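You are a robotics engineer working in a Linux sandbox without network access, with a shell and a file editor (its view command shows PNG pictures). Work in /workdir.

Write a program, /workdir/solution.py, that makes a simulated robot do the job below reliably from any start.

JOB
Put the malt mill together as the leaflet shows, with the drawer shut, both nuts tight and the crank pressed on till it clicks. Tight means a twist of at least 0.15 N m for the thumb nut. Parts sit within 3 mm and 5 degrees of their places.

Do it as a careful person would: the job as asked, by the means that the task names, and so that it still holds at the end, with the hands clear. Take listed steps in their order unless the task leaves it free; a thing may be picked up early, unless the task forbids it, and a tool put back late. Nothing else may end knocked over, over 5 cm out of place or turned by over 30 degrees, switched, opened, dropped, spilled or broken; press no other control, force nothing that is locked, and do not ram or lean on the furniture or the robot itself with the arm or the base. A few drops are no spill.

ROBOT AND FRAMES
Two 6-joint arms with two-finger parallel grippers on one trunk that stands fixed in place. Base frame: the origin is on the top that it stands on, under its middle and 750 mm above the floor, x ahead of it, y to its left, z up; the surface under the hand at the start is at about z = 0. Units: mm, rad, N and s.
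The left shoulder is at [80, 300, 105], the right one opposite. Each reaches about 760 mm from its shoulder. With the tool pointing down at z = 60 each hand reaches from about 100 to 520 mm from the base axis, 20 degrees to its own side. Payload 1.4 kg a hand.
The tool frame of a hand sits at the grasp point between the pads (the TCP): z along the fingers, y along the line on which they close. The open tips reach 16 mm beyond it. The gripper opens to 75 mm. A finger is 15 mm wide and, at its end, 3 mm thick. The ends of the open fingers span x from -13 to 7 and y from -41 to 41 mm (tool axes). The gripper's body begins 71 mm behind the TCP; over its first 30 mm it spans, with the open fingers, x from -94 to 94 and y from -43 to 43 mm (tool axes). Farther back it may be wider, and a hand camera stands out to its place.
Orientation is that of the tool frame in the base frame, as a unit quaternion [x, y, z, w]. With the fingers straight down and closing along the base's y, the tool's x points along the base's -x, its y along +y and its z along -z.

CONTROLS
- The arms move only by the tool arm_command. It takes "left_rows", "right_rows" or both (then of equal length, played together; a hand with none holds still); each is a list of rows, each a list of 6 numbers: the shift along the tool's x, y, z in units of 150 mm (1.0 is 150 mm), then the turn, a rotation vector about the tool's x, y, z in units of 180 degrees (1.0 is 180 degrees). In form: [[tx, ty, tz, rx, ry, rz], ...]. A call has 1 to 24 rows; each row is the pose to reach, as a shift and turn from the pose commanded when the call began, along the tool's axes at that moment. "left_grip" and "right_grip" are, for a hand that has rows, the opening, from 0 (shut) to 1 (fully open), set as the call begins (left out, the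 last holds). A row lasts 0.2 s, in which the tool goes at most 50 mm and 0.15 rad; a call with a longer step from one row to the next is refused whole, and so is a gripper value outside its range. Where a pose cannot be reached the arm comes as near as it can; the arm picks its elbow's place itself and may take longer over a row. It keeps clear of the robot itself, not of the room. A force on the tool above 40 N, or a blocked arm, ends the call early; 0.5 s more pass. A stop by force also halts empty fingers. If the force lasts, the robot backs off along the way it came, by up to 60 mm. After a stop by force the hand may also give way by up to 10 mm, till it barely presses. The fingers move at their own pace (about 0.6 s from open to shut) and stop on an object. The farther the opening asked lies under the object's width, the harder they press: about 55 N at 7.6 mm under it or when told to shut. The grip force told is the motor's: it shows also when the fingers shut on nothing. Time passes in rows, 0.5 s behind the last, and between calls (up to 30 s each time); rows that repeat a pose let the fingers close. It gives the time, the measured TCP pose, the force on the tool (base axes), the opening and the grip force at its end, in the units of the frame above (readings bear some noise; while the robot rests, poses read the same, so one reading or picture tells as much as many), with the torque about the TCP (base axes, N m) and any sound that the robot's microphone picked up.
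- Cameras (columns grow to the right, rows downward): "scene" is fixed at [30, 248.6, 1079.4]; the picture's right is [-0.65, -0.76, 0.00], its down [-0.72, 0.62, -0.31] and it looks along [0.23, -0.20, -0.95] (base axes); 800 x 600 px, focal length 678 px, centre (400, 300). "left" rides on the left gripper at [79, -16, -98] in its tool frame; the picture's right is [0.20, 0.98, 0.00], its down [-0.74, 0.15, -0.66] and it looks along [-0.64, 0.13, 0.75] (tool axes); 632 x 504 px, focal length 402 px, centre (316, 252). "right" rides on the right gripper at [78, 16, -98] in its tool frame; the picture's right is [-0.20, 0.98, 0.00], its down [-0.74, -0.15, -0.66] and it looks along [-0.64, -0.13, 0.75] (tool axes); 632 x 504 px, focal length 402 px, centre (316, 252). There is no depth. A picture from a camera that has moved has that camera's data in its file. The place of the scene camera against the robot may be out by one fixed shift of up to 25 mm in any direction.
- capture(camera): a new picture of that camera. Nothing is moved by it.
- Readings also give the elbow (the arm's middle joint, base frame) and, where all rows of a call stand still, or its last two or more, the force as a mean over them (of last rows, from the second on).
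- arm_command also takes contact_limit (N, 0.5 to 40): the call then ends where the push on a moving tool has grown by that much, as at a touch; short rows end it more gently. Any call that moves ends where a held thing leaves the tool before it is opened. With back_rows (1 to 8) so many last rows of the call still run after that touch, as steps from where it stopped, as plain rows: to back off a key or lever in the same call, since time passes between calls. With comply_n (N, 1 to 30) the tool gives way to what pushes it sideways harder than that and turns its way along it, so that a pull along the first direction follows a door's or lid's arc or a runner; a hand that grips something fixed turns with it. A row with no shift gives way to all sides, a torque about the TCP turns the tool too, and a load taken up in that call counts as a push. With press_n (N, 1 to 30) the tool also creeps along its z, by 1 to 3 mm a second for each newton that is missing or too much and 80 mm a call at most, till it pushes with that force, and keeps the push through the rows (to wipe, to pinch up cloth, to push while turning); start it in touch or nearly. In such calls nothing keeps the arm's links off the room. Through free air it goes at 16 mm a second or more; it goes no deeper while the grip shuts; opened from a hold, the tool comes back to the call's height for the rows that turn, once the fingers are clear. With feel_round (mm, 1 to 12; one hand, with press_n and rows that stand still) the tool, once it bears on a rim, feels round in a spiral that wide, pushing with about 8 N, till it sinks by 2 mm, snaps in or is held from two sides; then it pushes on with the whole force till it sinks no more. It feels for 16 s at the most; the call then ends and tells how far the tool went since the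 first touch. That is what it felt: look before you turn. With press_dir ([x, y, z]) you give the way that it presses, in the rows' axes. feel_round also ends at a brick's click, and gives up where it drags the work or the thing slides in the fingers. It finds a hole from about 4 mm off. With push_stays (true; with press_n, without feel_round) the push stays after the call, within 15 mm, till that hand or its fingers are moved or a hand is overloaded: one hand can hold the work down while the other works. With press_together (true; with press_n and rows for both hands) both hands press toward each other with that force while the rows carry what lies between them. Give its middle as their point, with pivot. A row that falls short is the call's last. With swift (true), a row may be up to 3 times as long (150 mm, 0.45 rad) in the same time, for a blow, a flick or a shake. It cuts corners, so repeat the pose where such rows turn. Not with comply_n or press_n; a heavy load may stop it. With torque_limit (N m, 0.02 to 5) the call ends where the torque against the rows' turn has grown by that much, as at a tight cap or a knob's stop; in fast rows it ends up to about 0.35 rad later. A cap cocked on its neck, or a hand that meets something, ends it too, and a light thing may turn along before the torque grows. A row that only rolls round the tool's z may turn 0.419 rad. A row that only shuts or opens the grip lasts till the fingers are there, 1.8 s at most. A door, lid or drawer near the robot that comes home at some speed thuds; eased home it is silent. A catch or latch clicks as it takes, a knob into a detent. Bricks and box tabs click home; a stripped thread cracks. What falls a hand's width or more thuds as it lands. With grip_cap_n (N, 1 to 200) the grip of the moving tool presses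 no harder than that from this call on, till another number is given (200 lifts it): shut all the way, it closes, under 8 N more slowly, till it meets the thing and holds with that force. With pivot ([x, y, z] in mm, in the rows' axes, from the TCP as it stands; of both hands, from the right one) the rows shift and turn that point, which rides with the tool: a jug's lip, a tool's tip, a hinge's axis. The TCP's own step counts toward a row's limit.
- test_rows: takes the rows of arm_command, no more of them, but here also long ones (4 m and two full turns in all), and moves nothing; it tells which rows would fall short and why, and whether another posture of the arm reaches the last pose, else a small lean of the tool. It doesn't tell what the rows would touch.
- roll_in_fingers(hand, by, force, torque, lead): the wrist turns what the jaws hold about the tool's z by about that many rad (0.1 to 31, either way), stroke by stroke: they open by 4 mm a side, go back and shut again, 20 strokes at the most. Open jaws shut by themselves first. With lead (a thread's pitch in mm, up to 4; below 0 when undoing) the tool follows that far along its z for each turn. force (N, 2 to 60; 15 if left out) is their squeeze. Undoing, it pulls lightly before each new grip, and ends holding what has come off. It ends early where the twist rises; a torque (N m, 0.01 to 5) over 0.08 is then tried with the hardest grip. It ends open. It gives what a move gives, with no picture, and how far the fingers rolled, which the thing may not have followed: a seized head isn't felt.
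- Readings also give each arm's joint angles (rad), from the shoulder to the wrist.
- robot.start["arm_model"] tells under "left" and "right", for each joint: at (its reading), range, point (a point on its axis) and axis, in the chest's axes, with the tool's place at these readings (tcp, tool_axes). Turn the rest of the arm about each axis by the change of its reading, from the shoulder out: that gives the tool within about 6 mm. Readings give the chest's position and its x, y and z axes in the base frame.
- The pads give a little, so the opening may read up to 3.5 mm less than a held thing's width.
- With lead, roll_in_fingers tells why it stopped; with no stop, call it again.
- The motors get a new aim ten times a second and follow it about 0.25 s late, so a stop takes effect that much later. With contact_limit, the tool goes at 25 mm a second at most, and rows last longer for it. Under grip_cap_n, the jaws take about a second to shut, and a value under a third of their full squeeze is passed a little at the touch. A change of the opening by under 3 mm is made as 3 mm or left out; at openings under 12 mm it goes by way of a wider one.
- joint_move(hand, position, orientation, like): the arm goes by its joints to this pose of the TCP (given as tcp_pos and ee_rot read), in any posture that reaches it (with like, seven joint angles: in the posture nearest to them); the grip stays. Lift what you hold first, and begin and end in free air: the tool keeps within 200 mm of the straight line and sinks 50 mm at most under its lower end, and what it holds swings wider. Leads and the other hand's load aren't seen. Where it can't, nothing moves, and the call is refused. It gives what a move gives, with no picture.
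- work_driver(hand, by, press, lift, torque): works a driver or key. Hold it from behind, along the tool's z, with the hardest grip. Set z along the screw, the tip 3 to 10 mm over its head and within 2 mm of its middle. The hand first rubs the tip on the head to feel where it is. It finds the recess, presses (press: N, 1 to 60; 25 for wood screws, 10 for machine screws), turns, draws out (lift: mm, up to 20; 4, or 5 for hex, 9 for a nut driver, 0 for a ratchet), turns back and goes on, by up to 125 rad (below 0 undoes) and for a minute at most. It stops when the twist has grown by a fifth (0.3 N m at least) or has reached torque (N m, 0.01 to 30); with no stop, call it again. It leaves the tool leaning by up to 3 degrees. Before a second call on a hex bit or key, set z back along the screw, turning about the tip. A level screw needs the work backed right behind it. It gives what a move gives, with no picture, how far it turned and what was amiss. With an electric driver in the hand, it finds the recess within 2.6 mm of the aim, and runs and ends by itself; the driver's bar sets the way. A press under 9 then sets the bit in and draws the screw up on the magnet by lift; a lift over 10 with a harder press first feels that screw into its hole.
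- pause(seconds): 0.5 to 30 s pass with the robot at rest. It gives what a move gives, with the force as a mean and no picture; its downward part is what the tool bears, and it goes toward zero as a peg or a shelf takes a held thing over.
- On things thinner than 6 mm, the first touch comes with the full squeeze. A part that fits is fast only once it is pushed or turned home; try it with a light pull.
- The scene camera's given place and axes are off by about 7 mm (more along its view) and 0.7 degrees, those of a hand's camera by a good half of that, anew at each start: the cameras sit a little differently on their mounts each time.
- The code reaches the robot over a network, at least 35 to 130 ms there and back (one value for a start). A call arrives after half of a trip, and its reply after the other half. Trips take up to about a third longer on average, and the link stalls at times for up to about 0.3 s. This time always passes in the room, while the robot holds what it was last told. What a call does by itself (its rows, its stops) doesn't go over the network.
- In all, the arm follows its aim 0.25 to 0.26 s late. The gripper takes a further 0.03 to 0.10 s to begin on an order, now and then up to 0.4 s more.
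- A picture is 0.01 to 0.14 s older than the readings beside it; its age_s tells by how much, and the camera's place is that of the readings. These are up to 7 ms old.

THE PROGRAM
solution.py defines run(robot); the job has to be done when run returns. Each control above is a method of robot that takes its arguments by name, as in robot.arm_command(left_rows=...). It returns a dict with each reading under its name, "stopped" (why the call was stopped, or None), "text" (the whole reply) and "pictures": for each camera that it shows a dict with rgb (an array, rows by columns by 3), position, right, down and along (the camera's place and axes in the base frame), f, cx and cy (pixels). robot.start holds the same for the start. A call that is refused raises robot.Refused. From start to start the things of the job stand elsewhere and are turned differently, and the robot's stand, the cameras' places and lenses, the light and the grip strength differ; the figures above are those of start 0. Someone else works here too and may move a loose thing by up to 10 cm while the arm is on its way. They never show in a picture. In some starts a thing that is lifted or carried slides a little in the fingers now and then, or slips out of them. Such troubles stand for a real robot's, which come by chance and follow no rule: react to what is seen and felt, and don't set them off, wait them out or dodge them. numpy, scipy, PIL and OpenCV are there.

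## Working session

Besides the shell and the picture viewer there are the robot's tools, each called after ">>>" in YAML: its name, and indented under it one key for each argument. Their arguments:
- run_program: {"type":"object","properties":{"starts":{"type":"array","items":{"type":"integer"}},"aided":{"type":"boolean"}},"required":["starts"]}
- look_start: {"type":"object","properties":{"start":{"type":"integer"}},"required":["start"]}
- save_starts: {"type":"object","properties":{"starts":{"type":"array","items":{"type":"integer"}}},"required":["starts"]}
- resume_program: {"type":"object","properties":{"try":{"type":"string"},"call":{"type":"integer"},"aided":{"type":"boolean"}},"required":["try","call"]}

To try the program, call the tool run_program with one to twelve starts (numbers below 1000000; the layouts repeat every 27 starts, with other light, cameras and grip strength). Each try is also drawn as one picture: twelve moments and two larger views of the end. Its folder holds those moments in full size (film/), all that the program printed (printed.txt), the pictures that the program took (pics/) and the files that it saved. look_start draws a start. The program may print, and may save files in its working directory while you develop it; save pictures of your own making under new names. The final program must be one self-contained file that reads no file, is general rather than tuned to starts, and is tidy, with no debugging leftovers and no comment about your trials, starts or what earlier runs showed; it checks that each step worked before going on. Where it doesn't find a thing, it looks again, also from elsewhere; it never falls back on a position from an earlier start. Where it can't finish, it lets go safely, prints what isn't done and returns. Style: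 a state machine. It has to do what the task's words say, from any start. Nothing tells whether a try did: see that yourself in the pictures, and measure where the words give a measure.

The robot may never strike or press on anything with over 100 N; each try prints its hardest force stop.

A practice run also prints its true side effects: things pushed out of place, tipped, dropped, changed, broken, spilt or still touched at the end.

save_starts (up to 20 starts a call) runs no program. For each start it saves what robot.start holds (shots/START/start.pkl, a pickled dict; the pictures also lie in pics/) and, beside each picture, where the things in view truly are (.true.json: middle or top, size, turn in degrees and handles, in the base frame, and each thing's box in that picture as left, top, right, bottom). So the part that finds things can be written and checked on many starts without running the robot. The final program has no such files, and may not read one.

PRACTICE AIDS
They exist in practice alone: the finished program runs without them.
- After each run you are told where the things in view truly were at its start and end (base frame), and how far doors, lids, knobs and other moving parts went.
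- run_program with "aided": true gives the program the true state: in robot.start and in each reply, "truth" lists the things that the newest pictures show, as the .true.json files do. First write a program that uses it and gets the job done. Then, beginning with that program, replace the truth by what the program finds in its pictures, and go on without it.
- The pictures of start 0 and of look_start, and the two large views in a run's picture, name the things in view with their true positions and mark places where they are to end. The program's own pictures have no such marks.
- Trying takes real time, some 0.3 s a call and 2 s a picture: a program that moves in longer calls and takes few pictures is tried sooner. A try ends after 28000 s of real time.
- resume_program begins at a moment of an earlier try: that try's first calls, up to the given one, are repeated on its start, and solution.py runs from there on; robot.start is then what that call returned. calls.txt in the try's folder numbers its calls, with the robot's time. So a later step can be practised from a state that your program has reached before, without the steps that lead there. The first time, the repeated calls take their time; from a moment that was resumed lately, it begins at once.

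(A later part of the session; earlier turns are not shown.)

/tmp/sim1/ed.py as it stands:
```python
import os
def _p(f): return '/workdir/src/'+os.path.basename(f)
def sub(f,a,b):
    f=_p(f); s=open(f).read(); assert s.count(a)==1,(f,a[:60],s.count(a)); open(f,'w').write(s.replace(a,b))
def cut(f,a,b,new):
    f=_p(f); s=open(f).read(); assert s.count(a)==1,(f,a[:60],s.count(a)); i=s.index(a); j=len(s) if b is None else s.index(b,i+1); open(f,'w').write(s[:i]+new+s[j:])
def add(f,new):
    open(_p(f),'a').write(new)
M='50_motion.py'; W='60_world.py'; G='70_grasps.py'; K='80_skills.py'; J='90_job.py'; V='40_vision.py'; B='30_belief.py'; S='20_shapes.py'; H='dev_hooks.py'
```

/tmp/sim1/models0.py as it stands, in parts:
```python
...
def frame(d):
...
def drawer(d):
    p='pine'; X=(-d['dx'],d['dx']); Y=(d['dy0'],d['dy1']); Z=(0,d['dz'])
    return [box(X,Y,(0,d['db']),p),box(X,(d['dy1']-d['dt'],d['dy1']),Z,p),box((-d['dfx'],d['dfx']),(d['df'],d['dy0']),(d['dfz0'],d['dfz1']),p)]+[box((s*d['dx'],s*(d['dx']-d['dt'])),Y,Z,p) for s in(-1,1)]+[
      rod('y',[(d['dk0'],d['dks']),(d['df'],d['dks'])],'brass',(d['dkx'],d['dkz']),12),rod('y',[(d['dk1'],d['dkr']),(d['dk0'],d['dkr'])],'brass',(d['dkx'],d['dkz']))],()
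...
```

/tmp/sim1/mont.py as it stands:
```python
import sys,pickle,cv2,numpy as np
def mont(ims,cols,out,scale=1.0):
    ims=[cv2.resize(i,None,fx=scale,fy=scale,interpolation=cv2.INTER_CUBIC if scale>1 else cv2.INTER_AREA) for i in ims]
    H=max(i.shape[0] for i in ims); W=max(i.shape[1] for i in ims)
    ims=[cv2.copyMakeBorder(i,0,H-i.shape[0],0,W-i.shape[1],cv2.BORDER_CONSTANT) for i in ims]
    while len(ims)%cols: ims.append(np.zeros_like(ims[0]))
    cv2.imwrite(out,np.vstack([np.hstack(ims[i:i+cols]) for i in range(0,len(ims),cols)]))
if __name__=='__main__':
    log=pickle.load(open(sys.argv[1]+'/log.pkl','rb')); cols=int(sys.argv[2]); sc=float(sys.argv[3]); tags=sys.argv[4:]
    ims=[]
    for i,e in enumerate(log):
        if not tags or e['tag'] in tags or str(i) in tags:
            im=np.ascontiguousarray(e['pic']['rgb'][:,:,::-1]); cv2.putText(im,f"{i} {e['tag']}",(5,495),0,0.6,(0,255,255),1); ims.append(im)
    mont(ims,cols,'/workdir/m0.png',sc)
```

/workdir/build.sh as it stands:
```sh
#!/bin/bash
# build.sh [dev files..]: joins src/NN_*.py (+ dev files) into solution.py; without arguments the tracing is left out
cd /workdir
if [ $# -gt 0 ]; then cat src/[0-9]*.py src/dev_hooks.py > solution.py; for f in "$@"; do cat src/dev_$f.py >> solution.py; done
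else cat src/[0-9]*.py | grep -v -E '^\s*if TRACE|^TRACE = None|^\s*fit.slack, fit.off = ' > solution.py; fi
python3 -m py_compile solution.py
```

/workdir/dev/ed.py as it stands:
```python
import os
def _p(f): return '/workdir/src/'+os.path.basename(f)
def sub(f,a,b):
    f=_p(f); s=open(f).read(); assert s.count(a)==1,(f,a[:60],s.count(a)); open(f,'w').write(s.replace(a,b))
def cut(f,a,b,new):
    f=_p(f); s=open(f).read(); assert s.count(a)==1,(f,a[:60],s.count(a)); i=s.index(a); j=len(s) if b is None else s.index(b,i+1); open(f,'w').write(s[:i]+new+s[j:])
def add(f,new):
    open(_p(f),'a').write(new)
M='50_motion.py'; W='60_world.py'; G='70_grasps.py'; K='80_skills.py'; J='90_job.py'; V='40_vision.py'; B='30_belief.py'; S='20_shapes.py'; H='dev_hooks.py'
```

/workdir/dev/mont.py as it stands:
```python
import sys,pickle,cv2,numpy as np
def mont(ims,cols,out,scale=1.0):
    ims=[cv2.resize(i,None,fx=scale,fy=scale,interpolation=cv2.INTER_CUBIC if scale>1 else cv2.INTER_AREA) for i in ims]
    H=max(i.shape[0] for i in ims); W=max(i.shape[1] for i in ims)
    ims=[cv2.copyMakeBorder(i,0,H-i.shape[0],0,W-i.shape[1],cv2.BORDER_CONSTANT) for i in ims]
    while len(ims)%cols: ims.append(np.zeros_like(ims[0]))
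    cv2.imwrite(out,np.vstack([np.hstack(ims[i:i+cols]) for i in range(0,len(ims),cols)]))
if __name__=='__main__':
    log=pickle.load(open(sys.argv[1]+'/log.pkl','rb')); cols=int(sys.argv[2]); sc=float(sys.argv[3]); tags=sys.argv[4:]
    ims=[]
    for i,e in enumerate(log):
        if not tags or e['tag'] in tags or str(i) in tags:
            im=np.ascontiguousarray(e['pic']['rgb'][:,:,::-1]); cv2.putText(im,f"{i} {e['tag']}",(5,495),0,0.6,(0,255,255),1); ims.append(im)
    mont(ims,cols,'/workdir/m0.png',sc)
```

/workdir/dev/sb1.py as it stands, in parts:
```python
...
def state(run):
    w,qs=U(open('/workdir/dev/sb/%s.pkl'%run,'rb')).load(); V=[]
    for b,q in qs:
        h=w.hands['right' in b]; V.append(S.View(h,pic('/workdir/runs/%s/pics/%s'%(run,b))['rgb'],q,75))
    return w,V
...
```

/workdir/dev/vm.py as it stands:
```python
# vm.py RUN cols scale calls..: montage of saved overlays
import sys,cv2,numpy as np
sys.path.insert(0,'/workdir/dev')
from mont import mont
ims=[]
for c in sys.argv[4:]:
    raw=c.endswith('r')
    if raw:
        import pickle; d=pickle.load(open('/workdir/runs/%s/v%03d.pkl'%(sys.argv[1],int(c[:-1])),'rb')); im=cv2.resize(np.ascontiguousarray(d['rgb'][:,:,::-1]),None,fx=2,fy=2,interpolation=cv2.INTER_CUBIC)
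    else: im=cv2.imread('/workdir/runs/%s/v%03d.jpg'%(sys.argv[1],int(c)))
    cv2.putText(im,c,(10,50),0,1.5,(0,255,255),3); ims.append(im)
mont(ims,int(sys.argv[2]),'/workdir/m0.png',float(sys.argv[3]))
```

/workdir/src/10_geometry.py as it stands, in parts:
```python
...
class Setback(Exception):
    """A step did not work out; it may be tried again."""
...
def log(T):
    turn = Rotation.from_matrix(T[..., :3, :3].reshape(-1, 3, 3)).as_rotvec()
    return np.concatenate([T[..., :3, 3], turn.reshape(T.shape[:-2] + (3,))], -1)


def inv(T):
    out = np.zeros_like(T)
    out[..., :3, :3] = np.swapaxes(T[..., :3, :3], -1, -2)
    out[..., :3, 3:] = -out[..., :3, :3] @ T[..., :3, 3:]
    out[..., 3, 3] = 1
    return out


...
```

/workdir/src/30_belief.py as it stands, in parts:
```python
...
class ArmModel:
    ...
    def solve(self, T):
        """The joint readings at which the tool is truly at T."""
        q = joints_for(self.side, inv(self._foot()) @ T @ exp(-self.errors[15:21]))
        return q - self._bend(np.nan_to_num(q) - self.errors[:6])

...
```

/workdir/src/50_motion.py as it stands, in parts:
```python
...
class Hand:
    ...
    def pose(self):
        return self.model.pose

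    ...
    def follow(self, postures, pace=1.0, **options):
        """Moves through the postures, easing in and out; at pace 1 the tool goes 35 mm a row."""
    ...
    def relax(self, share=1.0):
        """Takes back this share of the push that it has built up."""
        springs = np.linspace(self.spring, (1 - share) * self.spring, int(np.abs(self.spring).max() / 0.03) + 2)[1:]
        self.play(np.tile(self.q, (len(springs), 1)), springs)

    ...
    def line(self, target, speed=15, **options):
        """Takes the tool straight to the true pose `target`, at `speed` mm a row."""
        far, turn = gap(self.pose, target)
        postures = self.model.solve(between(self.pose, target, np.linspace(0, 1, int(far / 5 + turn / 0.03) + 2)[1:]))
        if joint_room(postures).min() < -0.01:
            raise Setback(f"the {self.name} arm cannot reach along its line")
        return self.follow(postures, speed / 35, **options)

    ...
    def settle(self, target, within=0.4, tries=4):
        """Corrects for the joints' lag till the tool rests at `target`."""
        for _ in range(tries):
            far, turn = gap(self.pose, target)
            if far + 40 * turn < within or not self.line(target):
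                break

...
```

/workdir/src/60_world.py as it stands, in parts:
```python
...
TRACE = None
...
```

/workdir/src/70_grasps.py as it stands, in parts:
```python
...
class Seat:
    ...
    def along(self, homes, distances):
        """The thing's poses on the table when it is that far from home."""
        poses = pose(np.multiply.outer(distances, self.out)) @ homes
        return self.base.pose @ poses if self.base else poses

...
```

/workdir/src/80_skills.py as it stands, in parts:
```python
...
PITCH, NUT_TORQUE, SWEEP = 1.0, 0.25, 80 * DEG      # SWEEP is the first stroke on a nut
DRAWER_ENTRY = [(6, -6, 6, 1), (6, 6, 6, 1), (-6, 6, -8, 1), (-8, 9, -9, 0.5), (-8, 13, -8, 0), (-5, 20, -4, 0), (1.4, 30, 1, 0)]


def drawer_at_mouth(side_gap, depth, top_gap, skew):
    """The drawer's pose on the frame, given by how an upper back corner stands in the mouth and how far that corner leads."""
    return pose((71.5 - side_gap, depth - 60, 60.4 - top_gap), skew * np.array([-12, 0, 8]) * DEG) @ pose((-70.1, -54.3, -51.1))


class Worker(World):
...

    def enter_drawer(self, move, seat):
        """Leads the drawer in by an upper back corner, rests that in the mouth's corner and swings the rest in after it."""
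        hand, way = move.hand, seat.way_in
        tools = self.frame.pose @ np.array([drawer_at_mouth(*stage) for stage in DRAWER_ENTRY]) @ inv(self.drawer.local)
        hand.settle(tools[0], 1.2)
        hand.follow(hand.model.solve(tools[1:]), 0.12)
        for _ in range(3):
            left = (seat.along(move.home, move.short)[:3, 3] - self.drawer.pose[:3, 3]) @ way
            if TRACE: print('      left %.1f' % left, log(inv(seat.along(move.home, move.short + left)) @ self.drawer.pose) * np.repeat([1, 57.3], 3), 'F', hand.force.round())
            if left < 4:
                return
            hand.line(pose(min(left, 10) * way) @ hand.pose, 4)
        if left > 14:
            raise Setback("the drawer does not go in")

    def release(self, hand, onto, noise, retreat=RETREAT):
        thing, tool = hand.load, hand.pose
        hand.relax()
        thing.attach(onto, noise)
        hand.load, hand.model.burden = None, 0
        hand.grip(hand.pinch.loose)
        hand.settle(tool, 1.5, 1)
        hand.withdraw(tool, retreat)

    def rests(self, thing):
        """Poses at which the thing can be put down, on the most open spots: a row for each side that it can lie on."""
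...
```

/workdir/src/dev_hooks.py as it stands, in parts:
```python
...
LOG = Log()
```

```bash
cd /workdir; for r in runs/05[489]_start* runs/055_start* runs/06[12]_start*; do echo -n "$(basename $r): "; grep -A4 "CK feed the drawer" $r/log.txt | grep "left\|does not" | awk '{if ($1=="left") printf "%s ", $2; else printf "X | "}'; grep -m1 "fetch drawer" $r/log.txt | cut -c17-; done; ls runs/062_start136/v1[2-6]*.jpg | tr '\n' ' '; sed -n 128,162p runs/062_start136/calls.txt | cut -c1-60 | tr '\n' ';'; sed -n '/^DRAWER =/,/^[A-Z_]* = /p;/^FRAME =/,/^[A-Z_]* = /p' src/20_shapes.py
```

```text
054_start102: 21.5 11.9 0.4 1.3 left [-15.4 -54.2  47. ] lean 7 55.0
054_start90: 22.1 11.5 1.0 1.4 left [ 15.8 -54.2  46.9] lean 15 55.0
054_start94: 20.5 9.0 0.8 1.4 left [-16.1 -54.2  46.8] lean 23 55.0
054_start97: 21.4 9.9 0.1 1.1 left [-15.8 -54.2  46.9] lean 15 55.0
054_start98: 22.9 11.0 1.5 1.7 right [-13.9 -54.2  46.8] lean 22 55.0
058_start114: 46.1 15.3 4.2 2.0 right [ 16.1 -54.2  46.8] lean 22 55.0
058_start116: 23.2 11.8 2.4 1.5 left [-15.8 -54.2  46.9] lean 15 55.0
058_start120: 22.6 11.9 1.0 1.4 left [ 14.2 -54.2  46.9] lean 15 55.0
058_start130: 18.5 9.8 -0.0 1.9 left [-67.7 -21.8  43.4] lean 37 55.0
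058_start131: 23.9 13.3 4.0 5.8 left [45.  51.9 44. ] lean 1 0.0
059_start121: 21.4 11.6 0.9 1.4 left [-16.1 -54.2  46.8] lean 22 55.0
059_start122: 23.1 12.1 1.0 3.1 left [67.7 -0.8 43.9] lean 15 65.0
059_start127: 37.9 37.9 37.4 13.8 3.5 3.0 left [ 67.7 -36.1  43.8] lean 23 65.0
059_start128: 22.9 12.6 1.3 1.2 left [-15.8 -54.2  46.9] lean 15 55.0
059_start130: 10.8 -0.2 2.3 left [-67.7 -21.5  43.6] lean 30 65.0
055_start103: 20.2 11.2 0.2 1.9 left [-67.7 -21.8  43.4] lean 37 55.0
055_start105: 47.7 47.3 46.6 X | 47.3 47.1 46.7 X | 22.7 11.4 1.3 1.4 left [-15.8 -54.2  46.9] lean 15 55.0
055_start106: 21.5 12.6 4.0 1.3 left [-15.  -54.2  47. ] lean 0 55.0
055_start107: 23.5 13.2 2.4 1.8 left [ 15.  -54.2  47. ] lean 0 55.0
055_start93: 47.6 47.0 46.7 20.4 10.4 1.4 1.5 left [ 14.2 -54.2  46.9] lean 15 55.0
061_start137: 51.6 52.2 52.7 19.8 9.7 0.4 1.4 left [-16.1 -54.2  46.8] lean 22 55.0
061_start142: 22.6 12.1 0.8 1.8 right [ 16.1 -54.2  46.8] lean 22 55.0
061_start146: 21.7 12.6 3.1 1.7 left [ 15.8 -54.2  46.9] lean 15 55.0
061_start150: 22.1 12.0 2.9 1.4 left [-15.  -54.2  47. ] lean 0 55.0
061_start154: 12.6 3.1 2.9 left [ 67.7 -36.1  43.8] lean 23 65.0
062_start135: 44.1 14.9 3.4 1.6 left [-15.4 -54.2  47. ] lean 8 55.0
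062_start136: 47.7 47.2 46.5 42.8 42.3 42.2 25.9 12.5 4.1 1.7 left [-13.5 -54.2  46.6] lean 30 55.0
062_start138: 21.7 11.1 0.5 1.4 left [-16.5 -54.2  46.6] lean 30 55.0
062_start139: 22.5 11.9 1.4 1.2 left [-15.4 -54.2  47. ] lean 8 55.0
062_start140: 21.7 12.1 1.2 1.3 left [ 14.6 -54.2  47. ] lean 8 55.0
runs/062_start136/v120.jpg runs/062_start136/v126.jpg runs/062_start136/v128.jpg runs/062_start136/v130.jpg runs/062_start136/v131.jpg runs/062_start136/v147.jpg runs/062_start136/v152.jpg runs/062_start136/v155.jpg runs/062_start136/v157.jpg runs/062_start136/v158.jpg 128 245.6 s capture;129 247.4 s arm_command;130 247.5 s capture;131 247.7 s capture;132 248.6 s arm_command;133 249.4 s arm_command;134 250.2 s arm_command;135 251.2 s arm_command;136 252.3 s pause;137 254.3 s arm_command;138 255.3 s arm_command;139 260.7 s arm_command;140 264.1 s arm_command;141 265.5 s arm_command;142 266.9 s arm_command;143 268.3 s arm_command;144 270.1 s arm_command;145 271.4 s arm_command;146 272.4 s arm_command;147 272.5 s capture;148 277.0 s arm_command;149 279.0 s arm_command;150 280.8 s arm_command;151 281.8 s arm_command;152 281.9 s capture;153 288.1 s arm_command;154 289.5 s arm_command;155 289.6 s capture;156 291.4 s arm_command;157 291.5 s capture;158 291.7 s capture;159 293.0 s arm_command;160 293.8 s arm_command;161 294.9 s pause;162 296.9 s arm_command;FRAME = Shape(
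    [box((-85, 85), (-60, 60), (0, 7.4), WOOD), box((-85, 85), (47, 60), (0, 73.5), WOOD),
     box((-64, -60.2), (-48, 48), (73.5, CHEEK_TOP), GREEN), box((60.2, 64), (0, 48), (73.5, CHEEK_TOP), GREEN)]
    + mirrored([box((71.5, 85), (-60, 60), (0, 73.5), WOOD), box((41.8, 85), (-60, 60), (60.4, 73.5), WOOD),
                box((42.3, 64), (-48, 48), (73.5, 101.9), GREEN), box((42.3, 64), (-11.3, 11.3), (73.5, CHEEK_TOP), GREEN),
                *mirrored([box((42.3, 64), (21.9, 48), (73.5, CHEEK_TOP), GREEN)], Y),
                rod("z", [(CHEEK_TOP, 2.9), (STUD_TOP - 1, 2.9), (STUD_TOP, 2)], METAL, (STUD_X, 0), 12)], X)
    + mirrored([box((-85, 85), (33.8, 60), (60.4, 73.5), WOOD), box((-43, 43), (33.5, 48), (73.5, LEDGE_Z), GREEN),
                box((-43, 43), (42.7, 48), (73.5, 96.4), GREEN)], Y))
ROLLER_BODY = rod("x", [(-41, 14.5), (-39.6, 15.9), (39.6, 15.9), (41, 14.5)], METAL, sides=20)
DRAWER = Shape([box((-70.1, 70.1), (-50.3, 54.3), (0, 4.1), PINE), box((-70.1, 70.1), (49.5, 54.3), (0, 51.1), PINE),
                box((-74.5, 74.5), (-58.2, -50.3), (0, 54.3), PINE),
                rod("y", [(-72.1, 4.9), (-58.2, 4.9)], BRASS, (0, 27.1), 12), rod("y", [(-81.3, 9.8), (-72.1, 9.8)], BRASS, (0, 27.1))]
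               + mirrored([box((65.3, 70.1), (-50.3, 54.3), (0, 51.1), PINE)], X))
HOPPER_LEVELS = [(40.9, 40.1, 40.7), (40.9, 40.1, 77), (60, 60, 125), (60, 60, 143)]
```

```bash
cd /workdir/dev; python3 vm.py 062_start136 3 0.7 130 131 147 157 158 2>&1 | tail -3; sed -n 33,46p ../runs/062_start136/log.txt | cut -c1-200
```

```text
== CK fetch the drawer call 107 t 214 real 383
   fetch drawer 1.7 left [-13.5 -54.2  46.6] lean 30 55.0
    see 112 l hopper board q 0.24 a 87 slack 2.2 [-0.4 -0.4  0.2 -0.1  0.1 -0.1] BAD
    see 112 l drawer q 0.36 a 188 slack 1.9 [ 0.5  0.3 -0.2 -0.2 -0.2 -0.2] 
    see 114 l drawer q 0.30 a 187 slack 1.5 [ 0.   0.4 -0.4 -0.  -0.2 -0. ] 
    see 120 l drawer q 0.37 a 166 slack 5.2 [-0.3  0.7  0.5 -0.1 -0.2  0.5] 
    see 126 l frame q 0.00 a 0 slack 2.6 [0. 0. 0. 0. 0. 0.] BAD
    see 128 r frame q 0.52 a 148 slack 3.2 [-0.1  3.1  1.3  0.3 -0.1  0.2] 
    see 131 l frame q 0.51 a 10 slack 1.4 [-0.3  0.   0.5  0.   0.1  0. ] BAD
== CK feed the drawer call 136 t 252 real 436
      left 47.7 [-1.8 -0.   0.9 -6.3  0.3 -0.2] F [ 8. -2.  4.]
      left 47.2 [-2.  -0.   1.9 -8.2  0.5 -0.2] F [ 8. -3.  4.]
      left 46.5 [ -1.9  -0.    2.8 -10.2   0.4  -0.1] F [10. -2.  6.]
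    see 147 l drawer q 0.42 a 167 slack 7.8 [-2.5  0.1 -0.2  0.5  2.4 -0.3] 
```

View /workdir/m0.png

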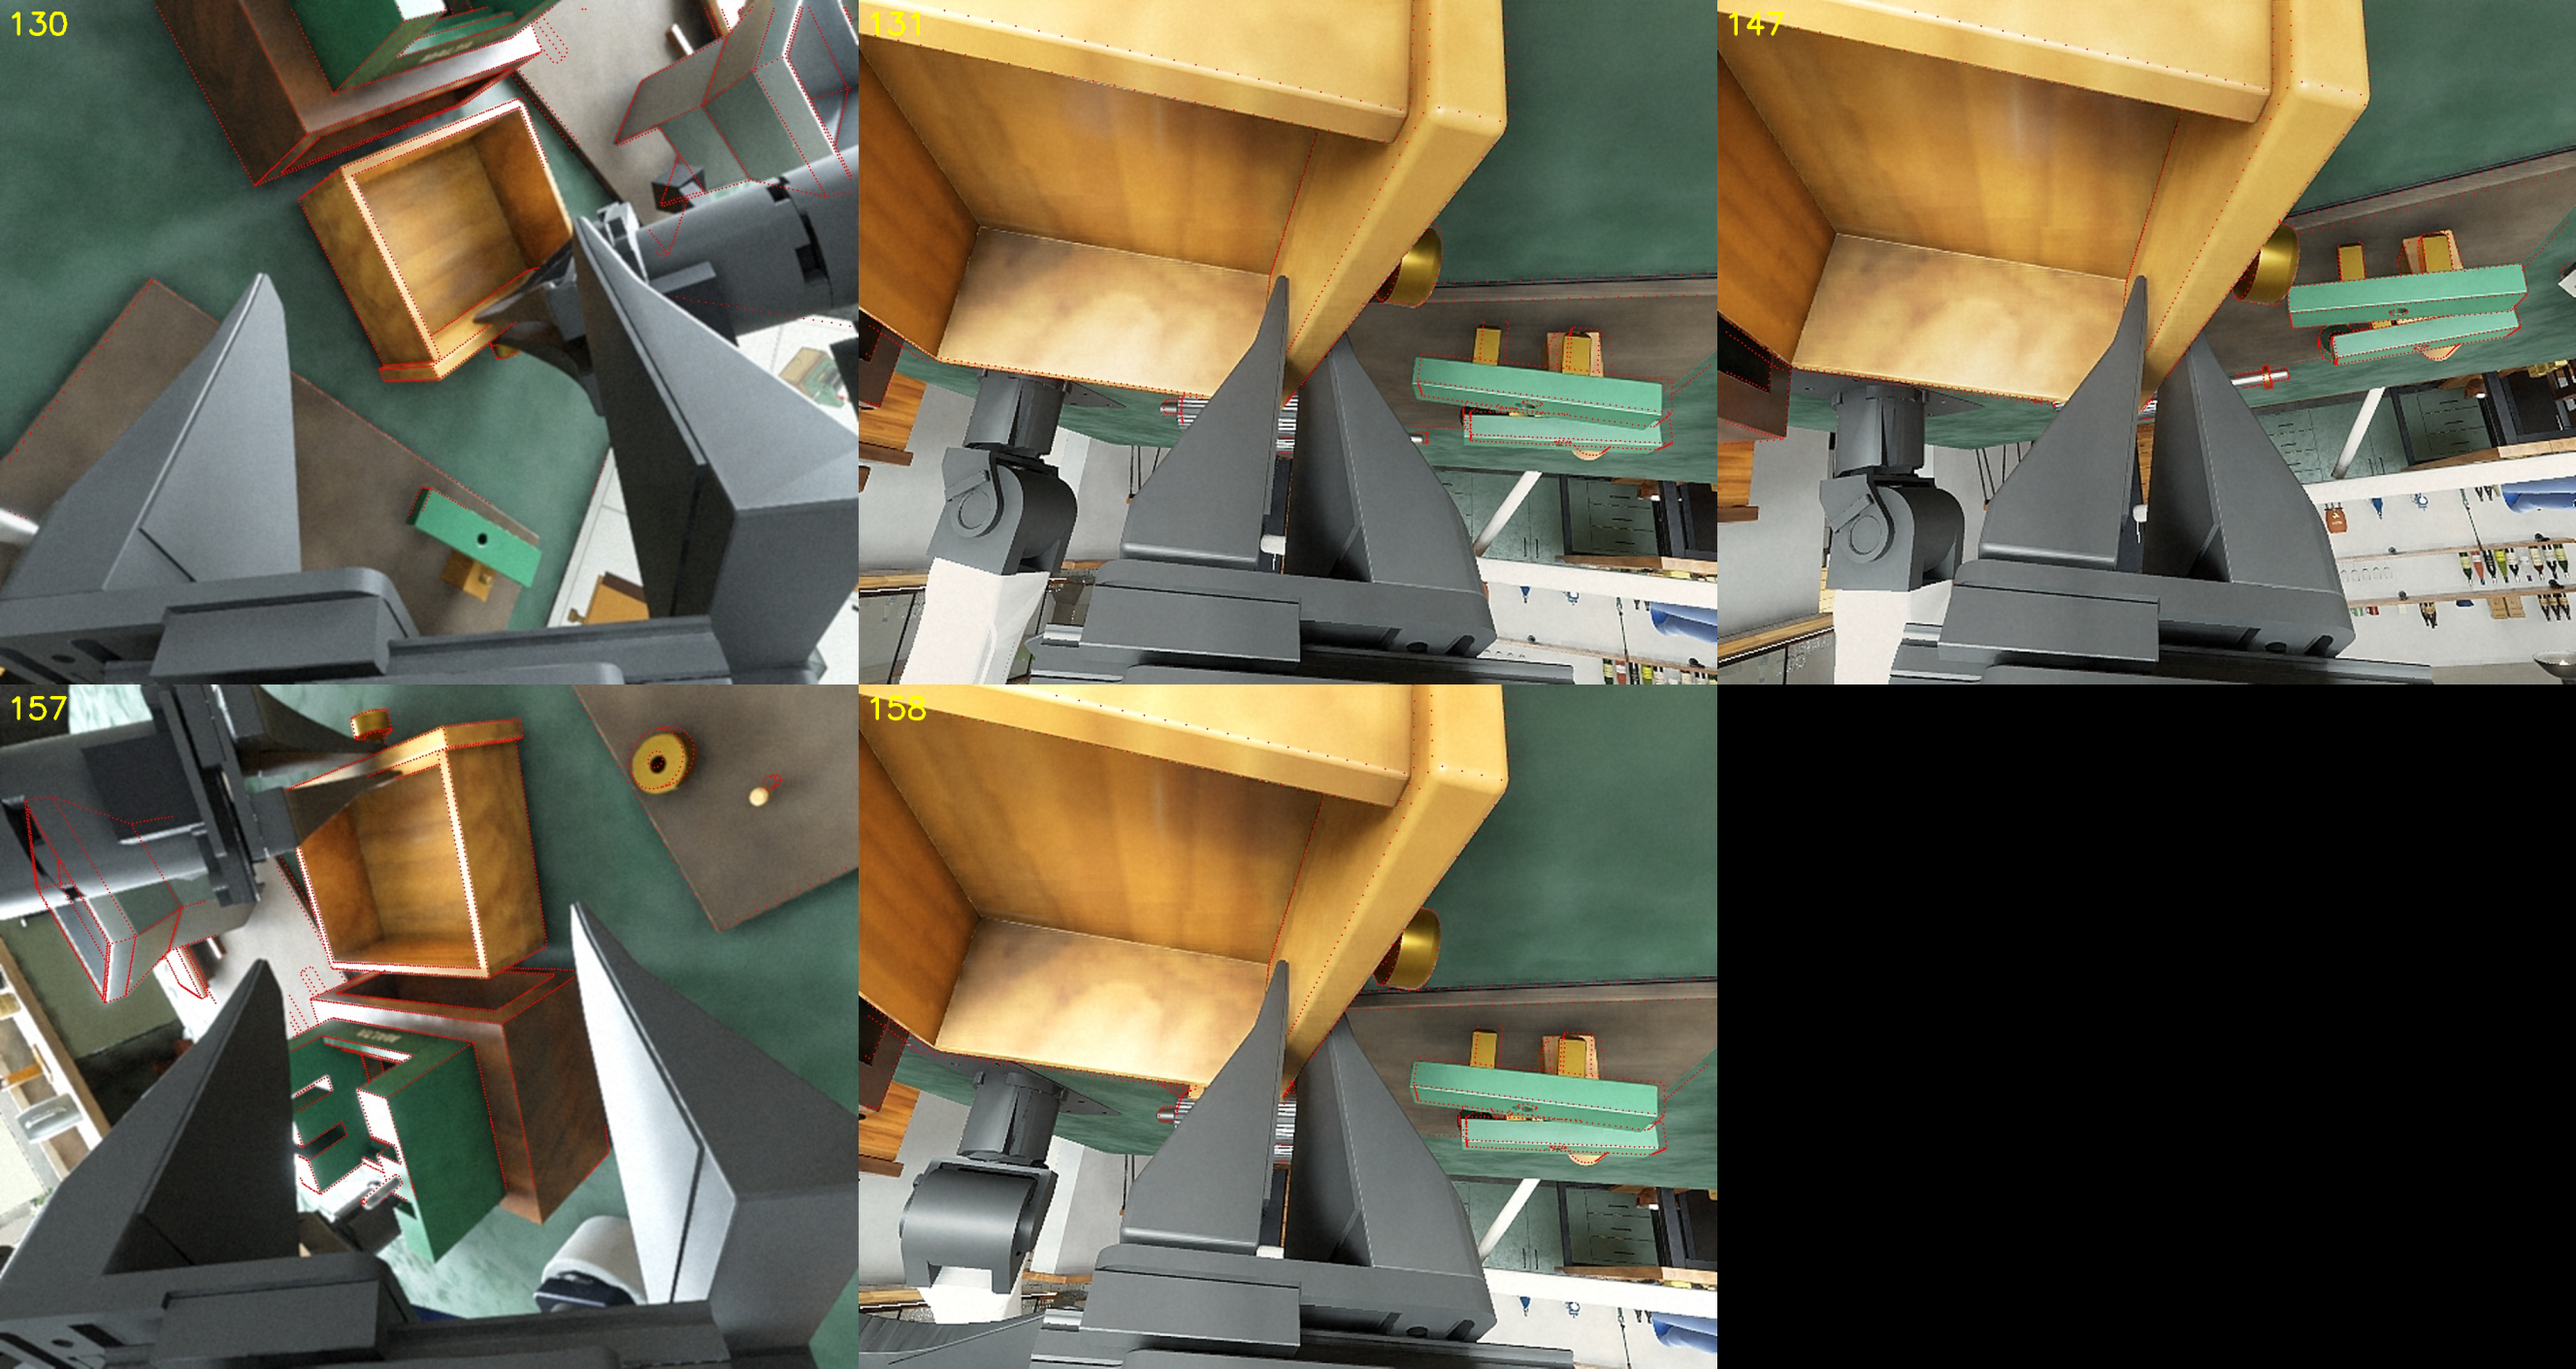

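```bash
cd /workdir; cat src/dev_d.py; cat > dev/e128.py <<'EOF'
from ed import *
cut(K,'    def enter_drawer(self, move, seat):','    def release(self','''    def enter_drawer(self, move, seat):
        """Leads the drawer in by an upper back corner, rests that in the mouth's corner and swings the rest in after it."""
        def left():
            if TRACE: print('      left', log(inv(seat.along(move.home, move.short)) @ self.drawer.pose) * np.repeat([1, 57.3], 3), 'F', hand.force.round(), 'lag', hand.lag)
            return (seat.along(move.home, move.short) - self.drawer.pose)[:3, 3] @ way

        hand, way = move.hand, seat.way_in
        tools = self.frame.pose @ np.array([drawer_at_mouth(*stage) for stage in DRAWER_ENTRY]) @ inv(self.drawer.local)
        hand.settle(tools[0], 1.2)
        hand.follow(hand.model.solve(tools[1:]), 0.12)
        for _ in range(2):
            if left() + move.short < DRAWER_CAUGHT:
                break
            hand.relax()
            hand.settle(tools[3], 1.2, 2)      # presses it more firmly into the corner, clear of the sill
            if TRACE: left()
            hand.follow(hand.model.solve(tools[4:]), 0.12)
        for _ in range(3):
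            if left() < 4:
                return
            hand.line(pose(min(left(), 10) * way) @ hand.pose, 4)
        if left() > 14:
            raise Setback("the drawer does not go in")

''')
sub(K,'''(1.4, 30, 1, 0)]
''','''(1.4, 30, 1, 0)]
DRAWER_CAUGHT = 91      # a drawer that stays this far from home has caught at the mouth
''')
EOF
cd dev; python3 e128.py; cd ..; cat > src/dev_x.py <<'EOF'

def dev_state(w):
    sys.stdout = LOG
    print('state', w.state.__name__)
    if w.state.__name__ in STOP: w.state = lambda: None
STOP = ('fasten', 'fetch')
EOF
./build.sh x
```

```text
def run(robot):
    w, resumed = dev_world(robot, Job); dev_renew(w)
    for t in w.tasks: t.effort = 0
    play = Hand.play
    def spy(h, p, *a, **k):
        r = play(h, p, *a, **k); T = inv(w.F0) @ h.pose
        if T[2, 3] < 100: print('  ', w.robot.calls, len(p), 'in frame', T[:3, 3], 'z', T[:3, 2].round(2) * 10, 'F', h.force.round(), h.torque, '%.1f' % h.opening, 'lag', h.lag)
        if T[2, 3] < 100 and h.load: w.look(h.other) if 0 else w.robot.capture(camera=h.name); w.n += 1
        if w.n == 3: raise SystemError
        return r
    Hand.play = spy; w.F0 = w.frame.pose; w.n = 0
    try: w.run()
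    except SystemError: pass
```

>>> resume_program:
  try: "062_start136"
  call: 136

```text
start 136: the program ran to its end; ended at 278 s after 14 calls; force stops 0; side effects: none; picture: runs/065_start136/film.png
truly, at the start (base frame, mm): malt mill frame middle [297.0, 4.0, 77.0], turned 33.0 degrees; short roller middle [264.0, -264.0, 30.0], turned -88.0 degrees; drive roller middle [289.0, -328.0, 30.0], turned -88.0 degrees; bearing cap middle [417.0, -175.0, 27.0], turned 93.0 degrees; bearing cap middle [438.0, -246.0, 28.0], turned -88.0 degrees; mill hopper middle [436.0, 211.0, 80.0], turned -87.0 degrees; hopper lid middle [459.0, 430.0, 32.0], turned 64.0 degrees; grist drawer middle [257.0, 231.0, 36.0], turned 119.0 degrees; thumb nut middle [225.0, -391.0, 16.0], turned 46.0 degrees; thumb nut middle [267.0, -172.0, 16.0], turned -107.0 degrees; mill crank middle [443.0, -335.0, 19.0], turned 2.0 degrees; hopper board middle [353.0, 283.0, 9.0], turned -87.0 degrees; roller board middle [349.0, -269.0, 20.0], turned -88.0 degrees; malt mill leaflet middle [631.0, -94.0, 133.0], turned -89.0 degrees
truly, at the end (base frame, mm): malt mill frame middle [185.0, 21.0, 77.0], turned 66.0 degrees; short roller middle [264.0, -264.0, 30.0], turned -88.0 degrees; drive roller middle [289.0, -328.0, 30.0], turned -88.0 degrees; bearing cap middle [417.0, -175.0, 27.0], turned 93.0 degrees; bearing cap middle [438.0, -246.0, 28.0], turned -88.0 degrees; mill hopper middle [436.0, 211.0, 80.0], turned -87.0 degrees; hopper lid middle [459.0, 430.0, 32.0], turned 64.0 degrees; grist drawer middle [257.0, -10.0, 37.0], turned 66.0 degrees; thumb nut middle [225.0, -391.0, 16.0], turned 46.0 degrees; thumb nut middle [267.0, -172.0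, 16.0], turned -107.0 degrees; mill crank middle [443.0, -335.0, 19.0], turned 2.0 degrees; roller board middle [349.0, -269.0, 20.0], turned -88.0 degrees; hopper board middle [353.0, 283.0, 9.0], turned -87.0 degrees; malt mill leaflet middle [631.0, -94.0, 133.0], turned -89.0 degrees
resumed /workdir/runs/062_start136/ck_136_252.30.pkl 0.6
```

```bash
cd /workdir; cut -c1-200 runs/065_start136/log.txt
```

```text
state feed
      left [ -2.  -48.   -0.3  -6.   -0.2  -0. ] F [ 8. -3.  2.] lag [-18.2  11.3  -3.5]
      left [  8.7 -57.1  16.9  -7.4   1.2   3.7] F [ 2. -5. -3.] lag [-7.4 16.  -2.5]
      left [  4.1 -12.3   2.3   1.7  -0.9   0.5] F [ 2. -4. -1.] lag [-3.2 10.5 -0.3]
      left [  4.1 -12.3   2.3   1.7  -0.9   0.5] F [ 2. -4. -1.] lag [-3.2 10.5 -0.3]
      left [  4.1 -12.3   2.3   1.7  -0.9   0.5] F [ 2. -4. -1.] lag [-3.2 10.5 -0.3]
      left [ 3.9 -0.   2.6  2.3 -0.7  0.4] F [ 2. -5. -1.] lag [-1.4  9.9 -0.3]
    see 150 r drawer q 0.57 a 122 slack 3.0 [-2.4 -0.2 -0.9  0.4  0.4  0.2] 
state fasten
```

```bash
cd /workdir; ./build.sh 0; cp solution.py keep/sol_066.py; tar czf keep/src_066.tgz src
```

```text
(no output)
```

>>> run_program:
  starts: [145,153,171,178,179]

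```text
start 145: the program ran to its end; ended at 1461 s after 915 calls; force stops 0; side effects: none; picture: runs/066_start145/film.png
truly, at the start (base frame, mm): malt mill frame middle [335.0, -73.0, 77.0], turned 5.0 degrees; short roller middle [211.0, -315.0, 30.0], turned -91.0 degrees; drive roller middle [233.0, -381.0, 30.0], turned -91.0 degrees; bearing cap middle [388.0, -252.0, 28.0], turned -91.0 degrees; bearing cap middle [387.0, -307.0, 28.0], turned -91.0 degrees; mill hopper middle [391.0, 103.0, 78.0], turned -83.0 degrees; hopper lid middle [451.0, 383.0, 30.0], turned -162.0 degrees; grist drawer middle [205.0, 165.0, 36.0], turned -107.0 degrees; thumb nut middle [155.0, -221.0, 16.0], turned -91.0 degrees; mill crank middle [386.0, -396.0, 19.0], turned -1.0 degrees; hopper board middle [299.0, 261.0, 9.0], turned -85.0 degrees; roller board middle [296.0, -325.0, 20.0], turned -91.0 degrees; malt mill leaflet middle [589.0, -82.0, 133.0], turned -86.0 degrees
truly, at the end (base frame, mm): malt mill frame middle [272.0, -56.0, 77.0], turned -33.0 degrees; bearing cap middle [228.0, -27.0, 130.0], turned -33.0 degrees; bearing cap middle [316.0, -84.0, 130.0], turned -33.0 degrees; mill hopper middle [272.0, -56.0, 160.0], turned -33.0 degrees; hopper lid middle [271.0, -55.0, 243.0], turned 147.0 degrees; grist drawer middle [260.0, -76.0, 38.0], turned -33.0 degrees; thumb nut middle [317.0, -85.0, 154.0], turned -172.0 degrees; mill crank middle [372.0, -141.0, 71.0], turned 114.0 degrees; hopper board middle [299.0, 261.0, 9.0], turned -85.0 degrees; roller board middle [296.0, -325.0, 20.0], turned -91.0 degrees
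the drawer: the drawer does not go in
a bearing cap: the cap 2 has to be taken another way
The mill is put together.

start 153: the program ran to its end; ended at 1434 s after 909 calls; force stops 0; side effects: none; picture: runs/066_start153/film.png
truly, at the start (base frame, mm): malt mill frame middle [327.0, 7.0, 77.0], turned 85.0 degrees; short roller middle [265.0, -267.0, 30.0], turned -90.0 degrees; drive roller middle [288.0, -332.0, 30.0], turned -90.0 degrees; bearing cap middle [381.0, -175.0, 24.0], turned 93.0 degrees; bearing cap middle [440.0, -255.0, 28.0], turned -90.0 degrees; mill hopper middle [429.0, 219.0, 80.0], turned -87.0 degrees; hopper lid middle [429.0, 404.0, 36.0], turned -151.0 degrees; grist drawer middle [253.0, 193.0, 36.0], turned -173.0 degrees; thumb nut middle [233.0, -145.0, 9.0], turned 26.0 degrees; thumb nut middle [287.0, -210.0, 16.0], turned 19.0 degrees; mill crank middle [442.0, -344.0, 19.0], turned 0.0 degrees; hopper board middle [346.0, 290.0, 9.0], turned -87.0 degrees; roller board middle [350.0, -275.0, 20.0], turned -90.0 degrees; malt mill leaflet middle [646.0, -68.0, 133.0], turned -87.0 degrees
truly, at the end (base frame, mm): malt mill frame middle [216.0, -1.0, 77.0], turned -18.0 degrees; bearing cap middle [165.0, 16.0, 130.0], turned 162.0 degrees; mill hopper middle [216.0, -1.0, 160.0], turned 163.0 degrees; hopper lid middle [215.0, -1.0, 243.0], turned 163.0 degrees; grist drawer middle [209.0, -23.0, 38.0], turned -18.0 degrees; thumb nut middle [165.0, 16.0, 154.0], turned 81.0 degrees; mill crank middle [335.0, -57.0, 71.0], turned -120.0 degrees; hopper board middle [346.0, 290.0, 9.0], turned -87.0 degrees; roller board middle [350.0, -275.0, 20.0], turned -90.0 degrees
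the lid: the lid slipped out of the fingers
The mill is put together.

start 171: the program ran to its end; ended at 508 s after 241 calls; force stops 0; side effects: none; picture: runs/066_start171/film.png
truly, at the start (base frame, mm): malt mill frame middle [421.0, 24.0, 77.0], turned 174.0 degrees; short roller middle [264.0, -257.0, 30.0], turned -85.0 degrees; drive roller middle [293.0, -320.0, 30.0], turned -85.0 degrees; bearing cap middle [345.0, -150.0, 24.0], turned -149.0 degrees; bearing cap middle [470.0, -163.0, 24.0], turned 53.0 degrees; mill hopper middle [446.0, 188.0, 80.0], turned -88.0 degrees; hopper lid middle [488.0, 342.0, 36.0], turned -91.0 degrees; grist drawer middle [266.0, 270.0, 36.0], turned 151.0 degrees; thumb nut middle [239.0, -214.0, 16.0], turned 27.0 degrees; thumb nut middle [274.0, -162.0, 16.0], turned 20.0 degrees; mill crank middle [447.0, -317.0, 19.0], turned 5.0 degrees; roller board middle [349.0, -257.0, 20.0], turned -85.0 degrees; hopper board middle [364.0, 262.0, 9.0], turned -90.0 degrees; malt mill leaflet middle [645.0, 15.0, 133.0], turned -93.0 degrees
truly, at the end (base frame, mm): malt mill frame middle [180.0, -11.0, 77.0], turned 96.0 degrees; short roller middle [264.0, -257.0, 30.0], turned -85.0 degrees; drive roller middle [293.0, -320.0, 30.0], turned -85.0 degrees; bearing cap middle [345.0, -150.0, 24.0], turned -149.0 degrees; bearing cap middle [470.0, -163.0, 24.0], turned 53.0 degrees; mill hopper middle [446.0, 188.0, 80.0], turned -88.0 degrees; hopper lid middle [488.0, 342.0, 36.0], turned -91.0 degrees; grist drawer middle [259.0, -2.0, 37.0], turned 97.0 degrees; thumb nut middle [239.0, -214.0, 16.0], turned 27.0 degrees; thumb nut middle [274.0, -162.0, 16.0], turned 20.0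 degrees; mill crank middle [447.0, -317.0, 19.0], turned 5.0 degrees; roller board middle [349.0, -257.0, 20.0], turned -85.0 degrees; hopper board middle [364.0, 262.0, 9.0], turned -90.0 degrees
the drawer: no hand can push the drawer
the drawer: no hand can push the drawer
the drawer: no hand can push the drawer
the drawer: no hand can push the drawer
the drawer: no hand can push the drawer
the drawer: no hand can push the drawer
Not done: the drawer, the drive roller, the short roller, a bearing cap, a bearing cap, a thumb nut, a thumb n

start 178: the program ran to its end; ended at 1717 s after 973 calls; force stops 0; side effects: none; picture: runs/066_start178/film.png
truly, at the start (base frame, mm): malt mill frame middle [300.0, -15.0, 77.0], turned 99.0 degrees; short roller middle [263.0, -266.0, 30.0], turned -97.0 degrees; drive roller middle [278.0, -333.0, 30.0], turned -97.0 degrees; bearing cap middle [399.0, -194.0, 24.0], turned -82.0 degrees; bearing cap middle [439.0, -275.0, 28.0], turned -97.0 degrees; mill hopper middle [439.0, 182.0, 80.0], turned -92.0 degrees; hopper lid middle [498.0, 363.0, 34.0], turned 63.0 degrees; grist drawer middle [270.0, 255.0, 36.0], turned 11.0 degrees; thumb nut middle [239.0, -136.0, 10.0], turned -4.0 degrees; thumb nut middle [288.0, -180.0, 16.0], turned -37.0 degrees; mill crank middle [429.0, -363.0, 19.0], turned -7.0 degrees; roller board middle [347.0, -284.0, 20.0], turned -97.0 degrees; hopper board middle [361.0, 260.0, 9.0], turned -92.0 degrees; malt mill leaflet middle [649.0, 31.0, 133.0], turned -88.0 degrees
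truly, at the end (base frame, mm): malt mill frame middle [227.0, 0.0, 77.0], turned -22.0 degrees; bearing cap middle [177.0, 19.0, 130.0], turned -22.0 degrees; bearing cap middle [276.0, -20.0, 130.0], turned -21.0 degrees; mill hopper middle [227.0, 0.0, 160.0], turned 159.0 degrees; hopper lid middle [226.0, -1.0, 243.0], turned -21.0 degrees; grist drawer middle [218.0, -23.0, 38.0], turned -22.0 degrees; thumb nut middle [178.0, 19.0, 154.0], turned 86.0 degrees; mill crank middle [342.0, -64.0, 71.0], turned 70.0 degrees; hopper board middle [361.0, 260.0, 9.0], turned -92.0 degrees; roller board middle [347.0, -284.0, 20.0], turned -97.0 degrees
The mill is put together.

start 179: the program ran to its end; ended at 1439 s after 871 calls; force stops 0; side effects: none; picture: runs/066_start179/film.png
truly, at the start (base frame, mm): malt mill frame middle [300.0, -124.0, 77.0], turned 23.0 degrees; short roller middle [216.0, -368.0, 30.0], turned -89.0 degrees; drive roller middle [239.0, -433.0, 30.0], turned -89.0 degrees; bearing cap middle [421.0, -285.0, 26.0], turned -38.0 degrees; bearing cap middle [391.0, -354.0, 28.0], turned -89.0 degrees; mill hopper middle [354.0, 64.0, 80.0], turned -91.0 degrees; hopper lid middle [391.0, 239.0, 36.0], turned 114.0 degrees; grist drawer middle [192.0, 167.0, 36.0], turned -77.0 degrees; thumb nut middle [160.0, -493.0, 16.0], turned -86.0 degrees; thumb nut middle [303.0, -355.0, 16.0], turned 62.0 degrees; mill crank middle [393.0, -443.0, 19.0], turned 1.0 degrees; hopper board middle [275.0, 140.0, 9.0], turned -91.0 degrees; roller board middle [301.0, -375.0, 20.0], turned -89.0 degrees; malt mill leaflet middle [600.0, -104.0, 133.0], turned -89.0 degrees
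truly, at the end (base frame, mm): malt mill frame middle [317.0, -123.0, 77.0], turned -45.0 degrees; bearing cap middle [279.0, -85.0, 130.0], turned -44.0 degrees; mill hopper middle [316.0, -123.0, 160.0], turned -45.0 degrees; hopper lid middle [316.0, -123.0, 243.0], turned 45.0 degrees; grist drawer middle [300.0, -138.0, 38.0], turned -45.0 degrees; thumb nut middle [280.0, -85.0, 154.0], turned 157.0 degrees; roller board middle [301.0, -375.0, 20.0], turned -89.0 degrees; hopper board middle [275.0, 140.0, 9.0], turned -91.0 degrees
the drive roller: the frame is not where it was
the drive roller: the frame is not where it was
The mill is put together.
```

```bash
cd /workdir; grep -v "^    see\|drag lag" runs/066_start171/log.txt | cut -c1-200 | tail -42; echo; grep -A12 "CK feed the drawer" runs/066_start145/log.txt | grep -v "^    see" | cut -c1-200 | head -40; ls runs/066_start171/ck_*
```

```text
   find hopper [0.59, 0.58, 0.48] [445. 189.  79.] [-0.  0.  1.] 1427
   find roller board [0.37, 0.24, 0.24] [ 346. -257.   19.] [-0. -0.  1.] 1541
   find hopper board [0.45, 0.41, 0.41] [363. 264.   6.] [-0.  0.  1.] 1133
   find drive roller [0.52, 0.52, 0.52] [ 261. -257.   31.] [0.  0.1 1. ] 401
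   find short roller [0.51, 0.51, 0.51] [ 267. -322.   30.] [-0.  0.  1.] 518
   ends [0.07, 0.06, 0.47, 0.04]
   find crank [0.62, 0.61, 0.61] [ 444. -318.   20.] [ 0.  1. -0.] 396
   find cap 1 [0.69, 0.69, 0.69] [ 468. -164.   25.] [ 0. -0.  1.] 711
   find cap 2 [0.67, 0.67, 0.67] [ 343. -150.   24.] [0. 0. 1.] 742
   find nut 1 [0.58, 0.58, 0.58] [ 271. -163.   15.] [-0.  -0.1  1. ] 161
   find nut 2 [0.52, 0.52, 0.52] [ 236. -213.   16.] [-0.1  0.1  1. ] 105
== CK stand_frame the drawer call 61 t 138 real 247
   stand [169.4 -15.8] 93.79540604366899 from [419.4  24.2] 173.7954040270008
   haul left 1.0 [53.2 -2.1 97.7] 15 67 68
== CK stand_frame the drawer call 103 t 208 real 340
== CK fetch the drawer call 104 t 209 real 343
   fetch drawer 1.3 left [ 16.1 -54.2  46.8] lean 22 55.0
== CK feed the drawer call 133 t 251 real 395
      left [ -1.8 -24.1   1.   -1.2   0.5   0.3] F [ 3. -0.  3.] lag [-4.7  2.8 -1.9]
      left [ -1.8 -24.1   1.   -1.2   0.5   0.3] F [ 3. -0.  3.] lag [-4.7  2.8 -1.9]
      left [ -1.8 -24.1   1.   -1.2   0.5   0.3] F [ 3. -0.  3.] lag [-4.7  2.8 -1.9]
      left [ -2.3 -12.2   1.1  -0.8   0.3   0.2] F [ 3. -2.  2.] lag [-3.2  3.8 -1.8]
      left [ -2.3 -12.2   1.1  -0.8   0.3   0.2] F [ 3. -2.  2.] lag [-3.2  3.8 -1.8]
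      left [-2.4 -1.4  1.1 -0.7  0.4  0.1] F [ 2. -2.  0.] lag [-2.5  4.2 -1.8]
== CK fasten the drawer call 145 t 271 real 422
the drawer: no hand can push the drawer
   check 5 6 [  0.  -55.6   0.7   2.7   0.2   1.2]
== CK fasten the drawer call 166 t 325 real 465
the drawer: no hand can push the drawer
   check 5 5 [  0.1 -55.6   0.6   2.7   0.    1.2]
== CK fasten the drawer call 185 t 370 real 501
the drawer: no hand can push the drawer
   check 5 5 [  0.  -55.5   0.7   2.7   0.    1.2]
== CK fasten the drawer call 202 t 409 real 533
the drawer: no hand can push the drawer
   check 5 5 [  0.  -55.5   0.6   2.7   0.    1.2]
== CK fasten the drawer call 220 t 451 real 571
the drawer: no hand can push the drawer
   check 5 5 [  0.  -55.5   0.6   2.7   0.    1.2]
== CK fasten the drawer call 240 t 503 real 612
the drawer: no hand can push the drawer
Not done: the drawer, the drive roller, the short roller, a bearing cap, a bearing cap, a thumb nut, a thumb nut, the crank, the hopper, the lid.

== CK feed the drawer call 128 t 236 real 364
      left [  8.9 -52.1  -4.2  -6.5  -0.8  -1.1] F [-7. -9.  9.] lag [18.  19.2  0. ]
      left [ 16.7 -58.8  15.1  -8.   -0.1   3.2] F [-5. -2. -3.] lag [11.7 11.9  0.9]
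      left [  8.6 -49.9  -3.6  -6.   -1.1  -0.6] F [-10. -10.   7.] lag [29.9 31.   2.5]
      left [ 17.4 -57.4  15.   -7.8  -0.5   3.3] F [-3. -0. -4.] lag [10.2 11.9  1.2]
      left [  6.  -48.8  -4.   -5.6  -0.8  -0.5] F [-10.  -6.   3.] lag [28.8 28.4  3.1]
      left [  6.  -48.8  -4.   -5.6  -0.8  -0.5] F [-10.  -6.   3.] lag [28.8 28.4  3.1]
      left [  5.6 -49.3  -4.5  -7.7  -0.5  -0.5] F [-16.  -7.  10.] lag [37.1 31.6  1.7]
      left [  5.6 -49.3  -4.5  -7.7  -0.5  -0.5] F [-16.  -7.  10.] lag [37.1 31.6  1.7]
      left [  5.2 -49.7  -4.9  -9.9  -0.2  -0.3] F [-16.  -9.  12.] lag [45.1 34.6 -0.1]
      left [  5.2 -49.7  -4.9  -9.9  -0.2  -0.3] F [-16.  -9.  12.] lag [45.1 34.6 -0.1]
      left [  5.  -49.5  -5.  -11.8  -0.   -0.3] F [-19.  -7.  15.] lag [52.8 37.2 -1.7]
--
== CK feed the drawer call 161 t 292 real 448
      left [ -1.6 -20.1   0.7  -0.3   0.4   0.5] F [-1. -4.  3.] lag [-1.   0.9 -0.4]
      left [ -1.6 -20.1   0.7  -0.3   0.4   0.5] F [-1. -4.  3.] lag [-1.   0.9 -0.4]
      left [ -1.6 -20.1   0.7  -0.3   0.4   0.5] F [-1. -4.  3.] lag [-1.   0.9 -0.4]
      left [ -0.9 -10.3   0.8  -0.1   0.2   0.5] F [-2. -1.  1.] lag [-1.1  1.5 -0.7]
      left [ -0.9 -10.3   0.8  -0.1   0.2   0.5] F [-2. -1.  1.] lag [-1.1  1.5 -0.7]
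      left [-0.6 -0.8  0.8 -0.2  0.1  0.3] F [-2. -1.  3.] lag [-0.7  1.7 -1. ]
== CK fasten the drawer call 173 t 312 real 475
      left -4.1 off [ 3.1 -6.  -0.5] 2.1 lag [ 5.1 13.3 12.9] F [-4. -5. -1.]
runs/066_start171/ck_103_207.60.pkl
runs/066_start171/ck_104_209.40.pkl
runs/066_start171/ck_133_251.40.pkl
runs/066_start171/ck_145_271.40.pkl
runs/066_start171/ck_166_325.10.pkl
runs/066_start171/ck_185_369.80.pkl
runs/066_start171/ck_202_408.90.pkl
runs/066_start171/ck_220_451.30.pkl
runs/066_start171/ck_240_502.70.pkl
runs/066_start171/ck_61_138.30.pkl
```

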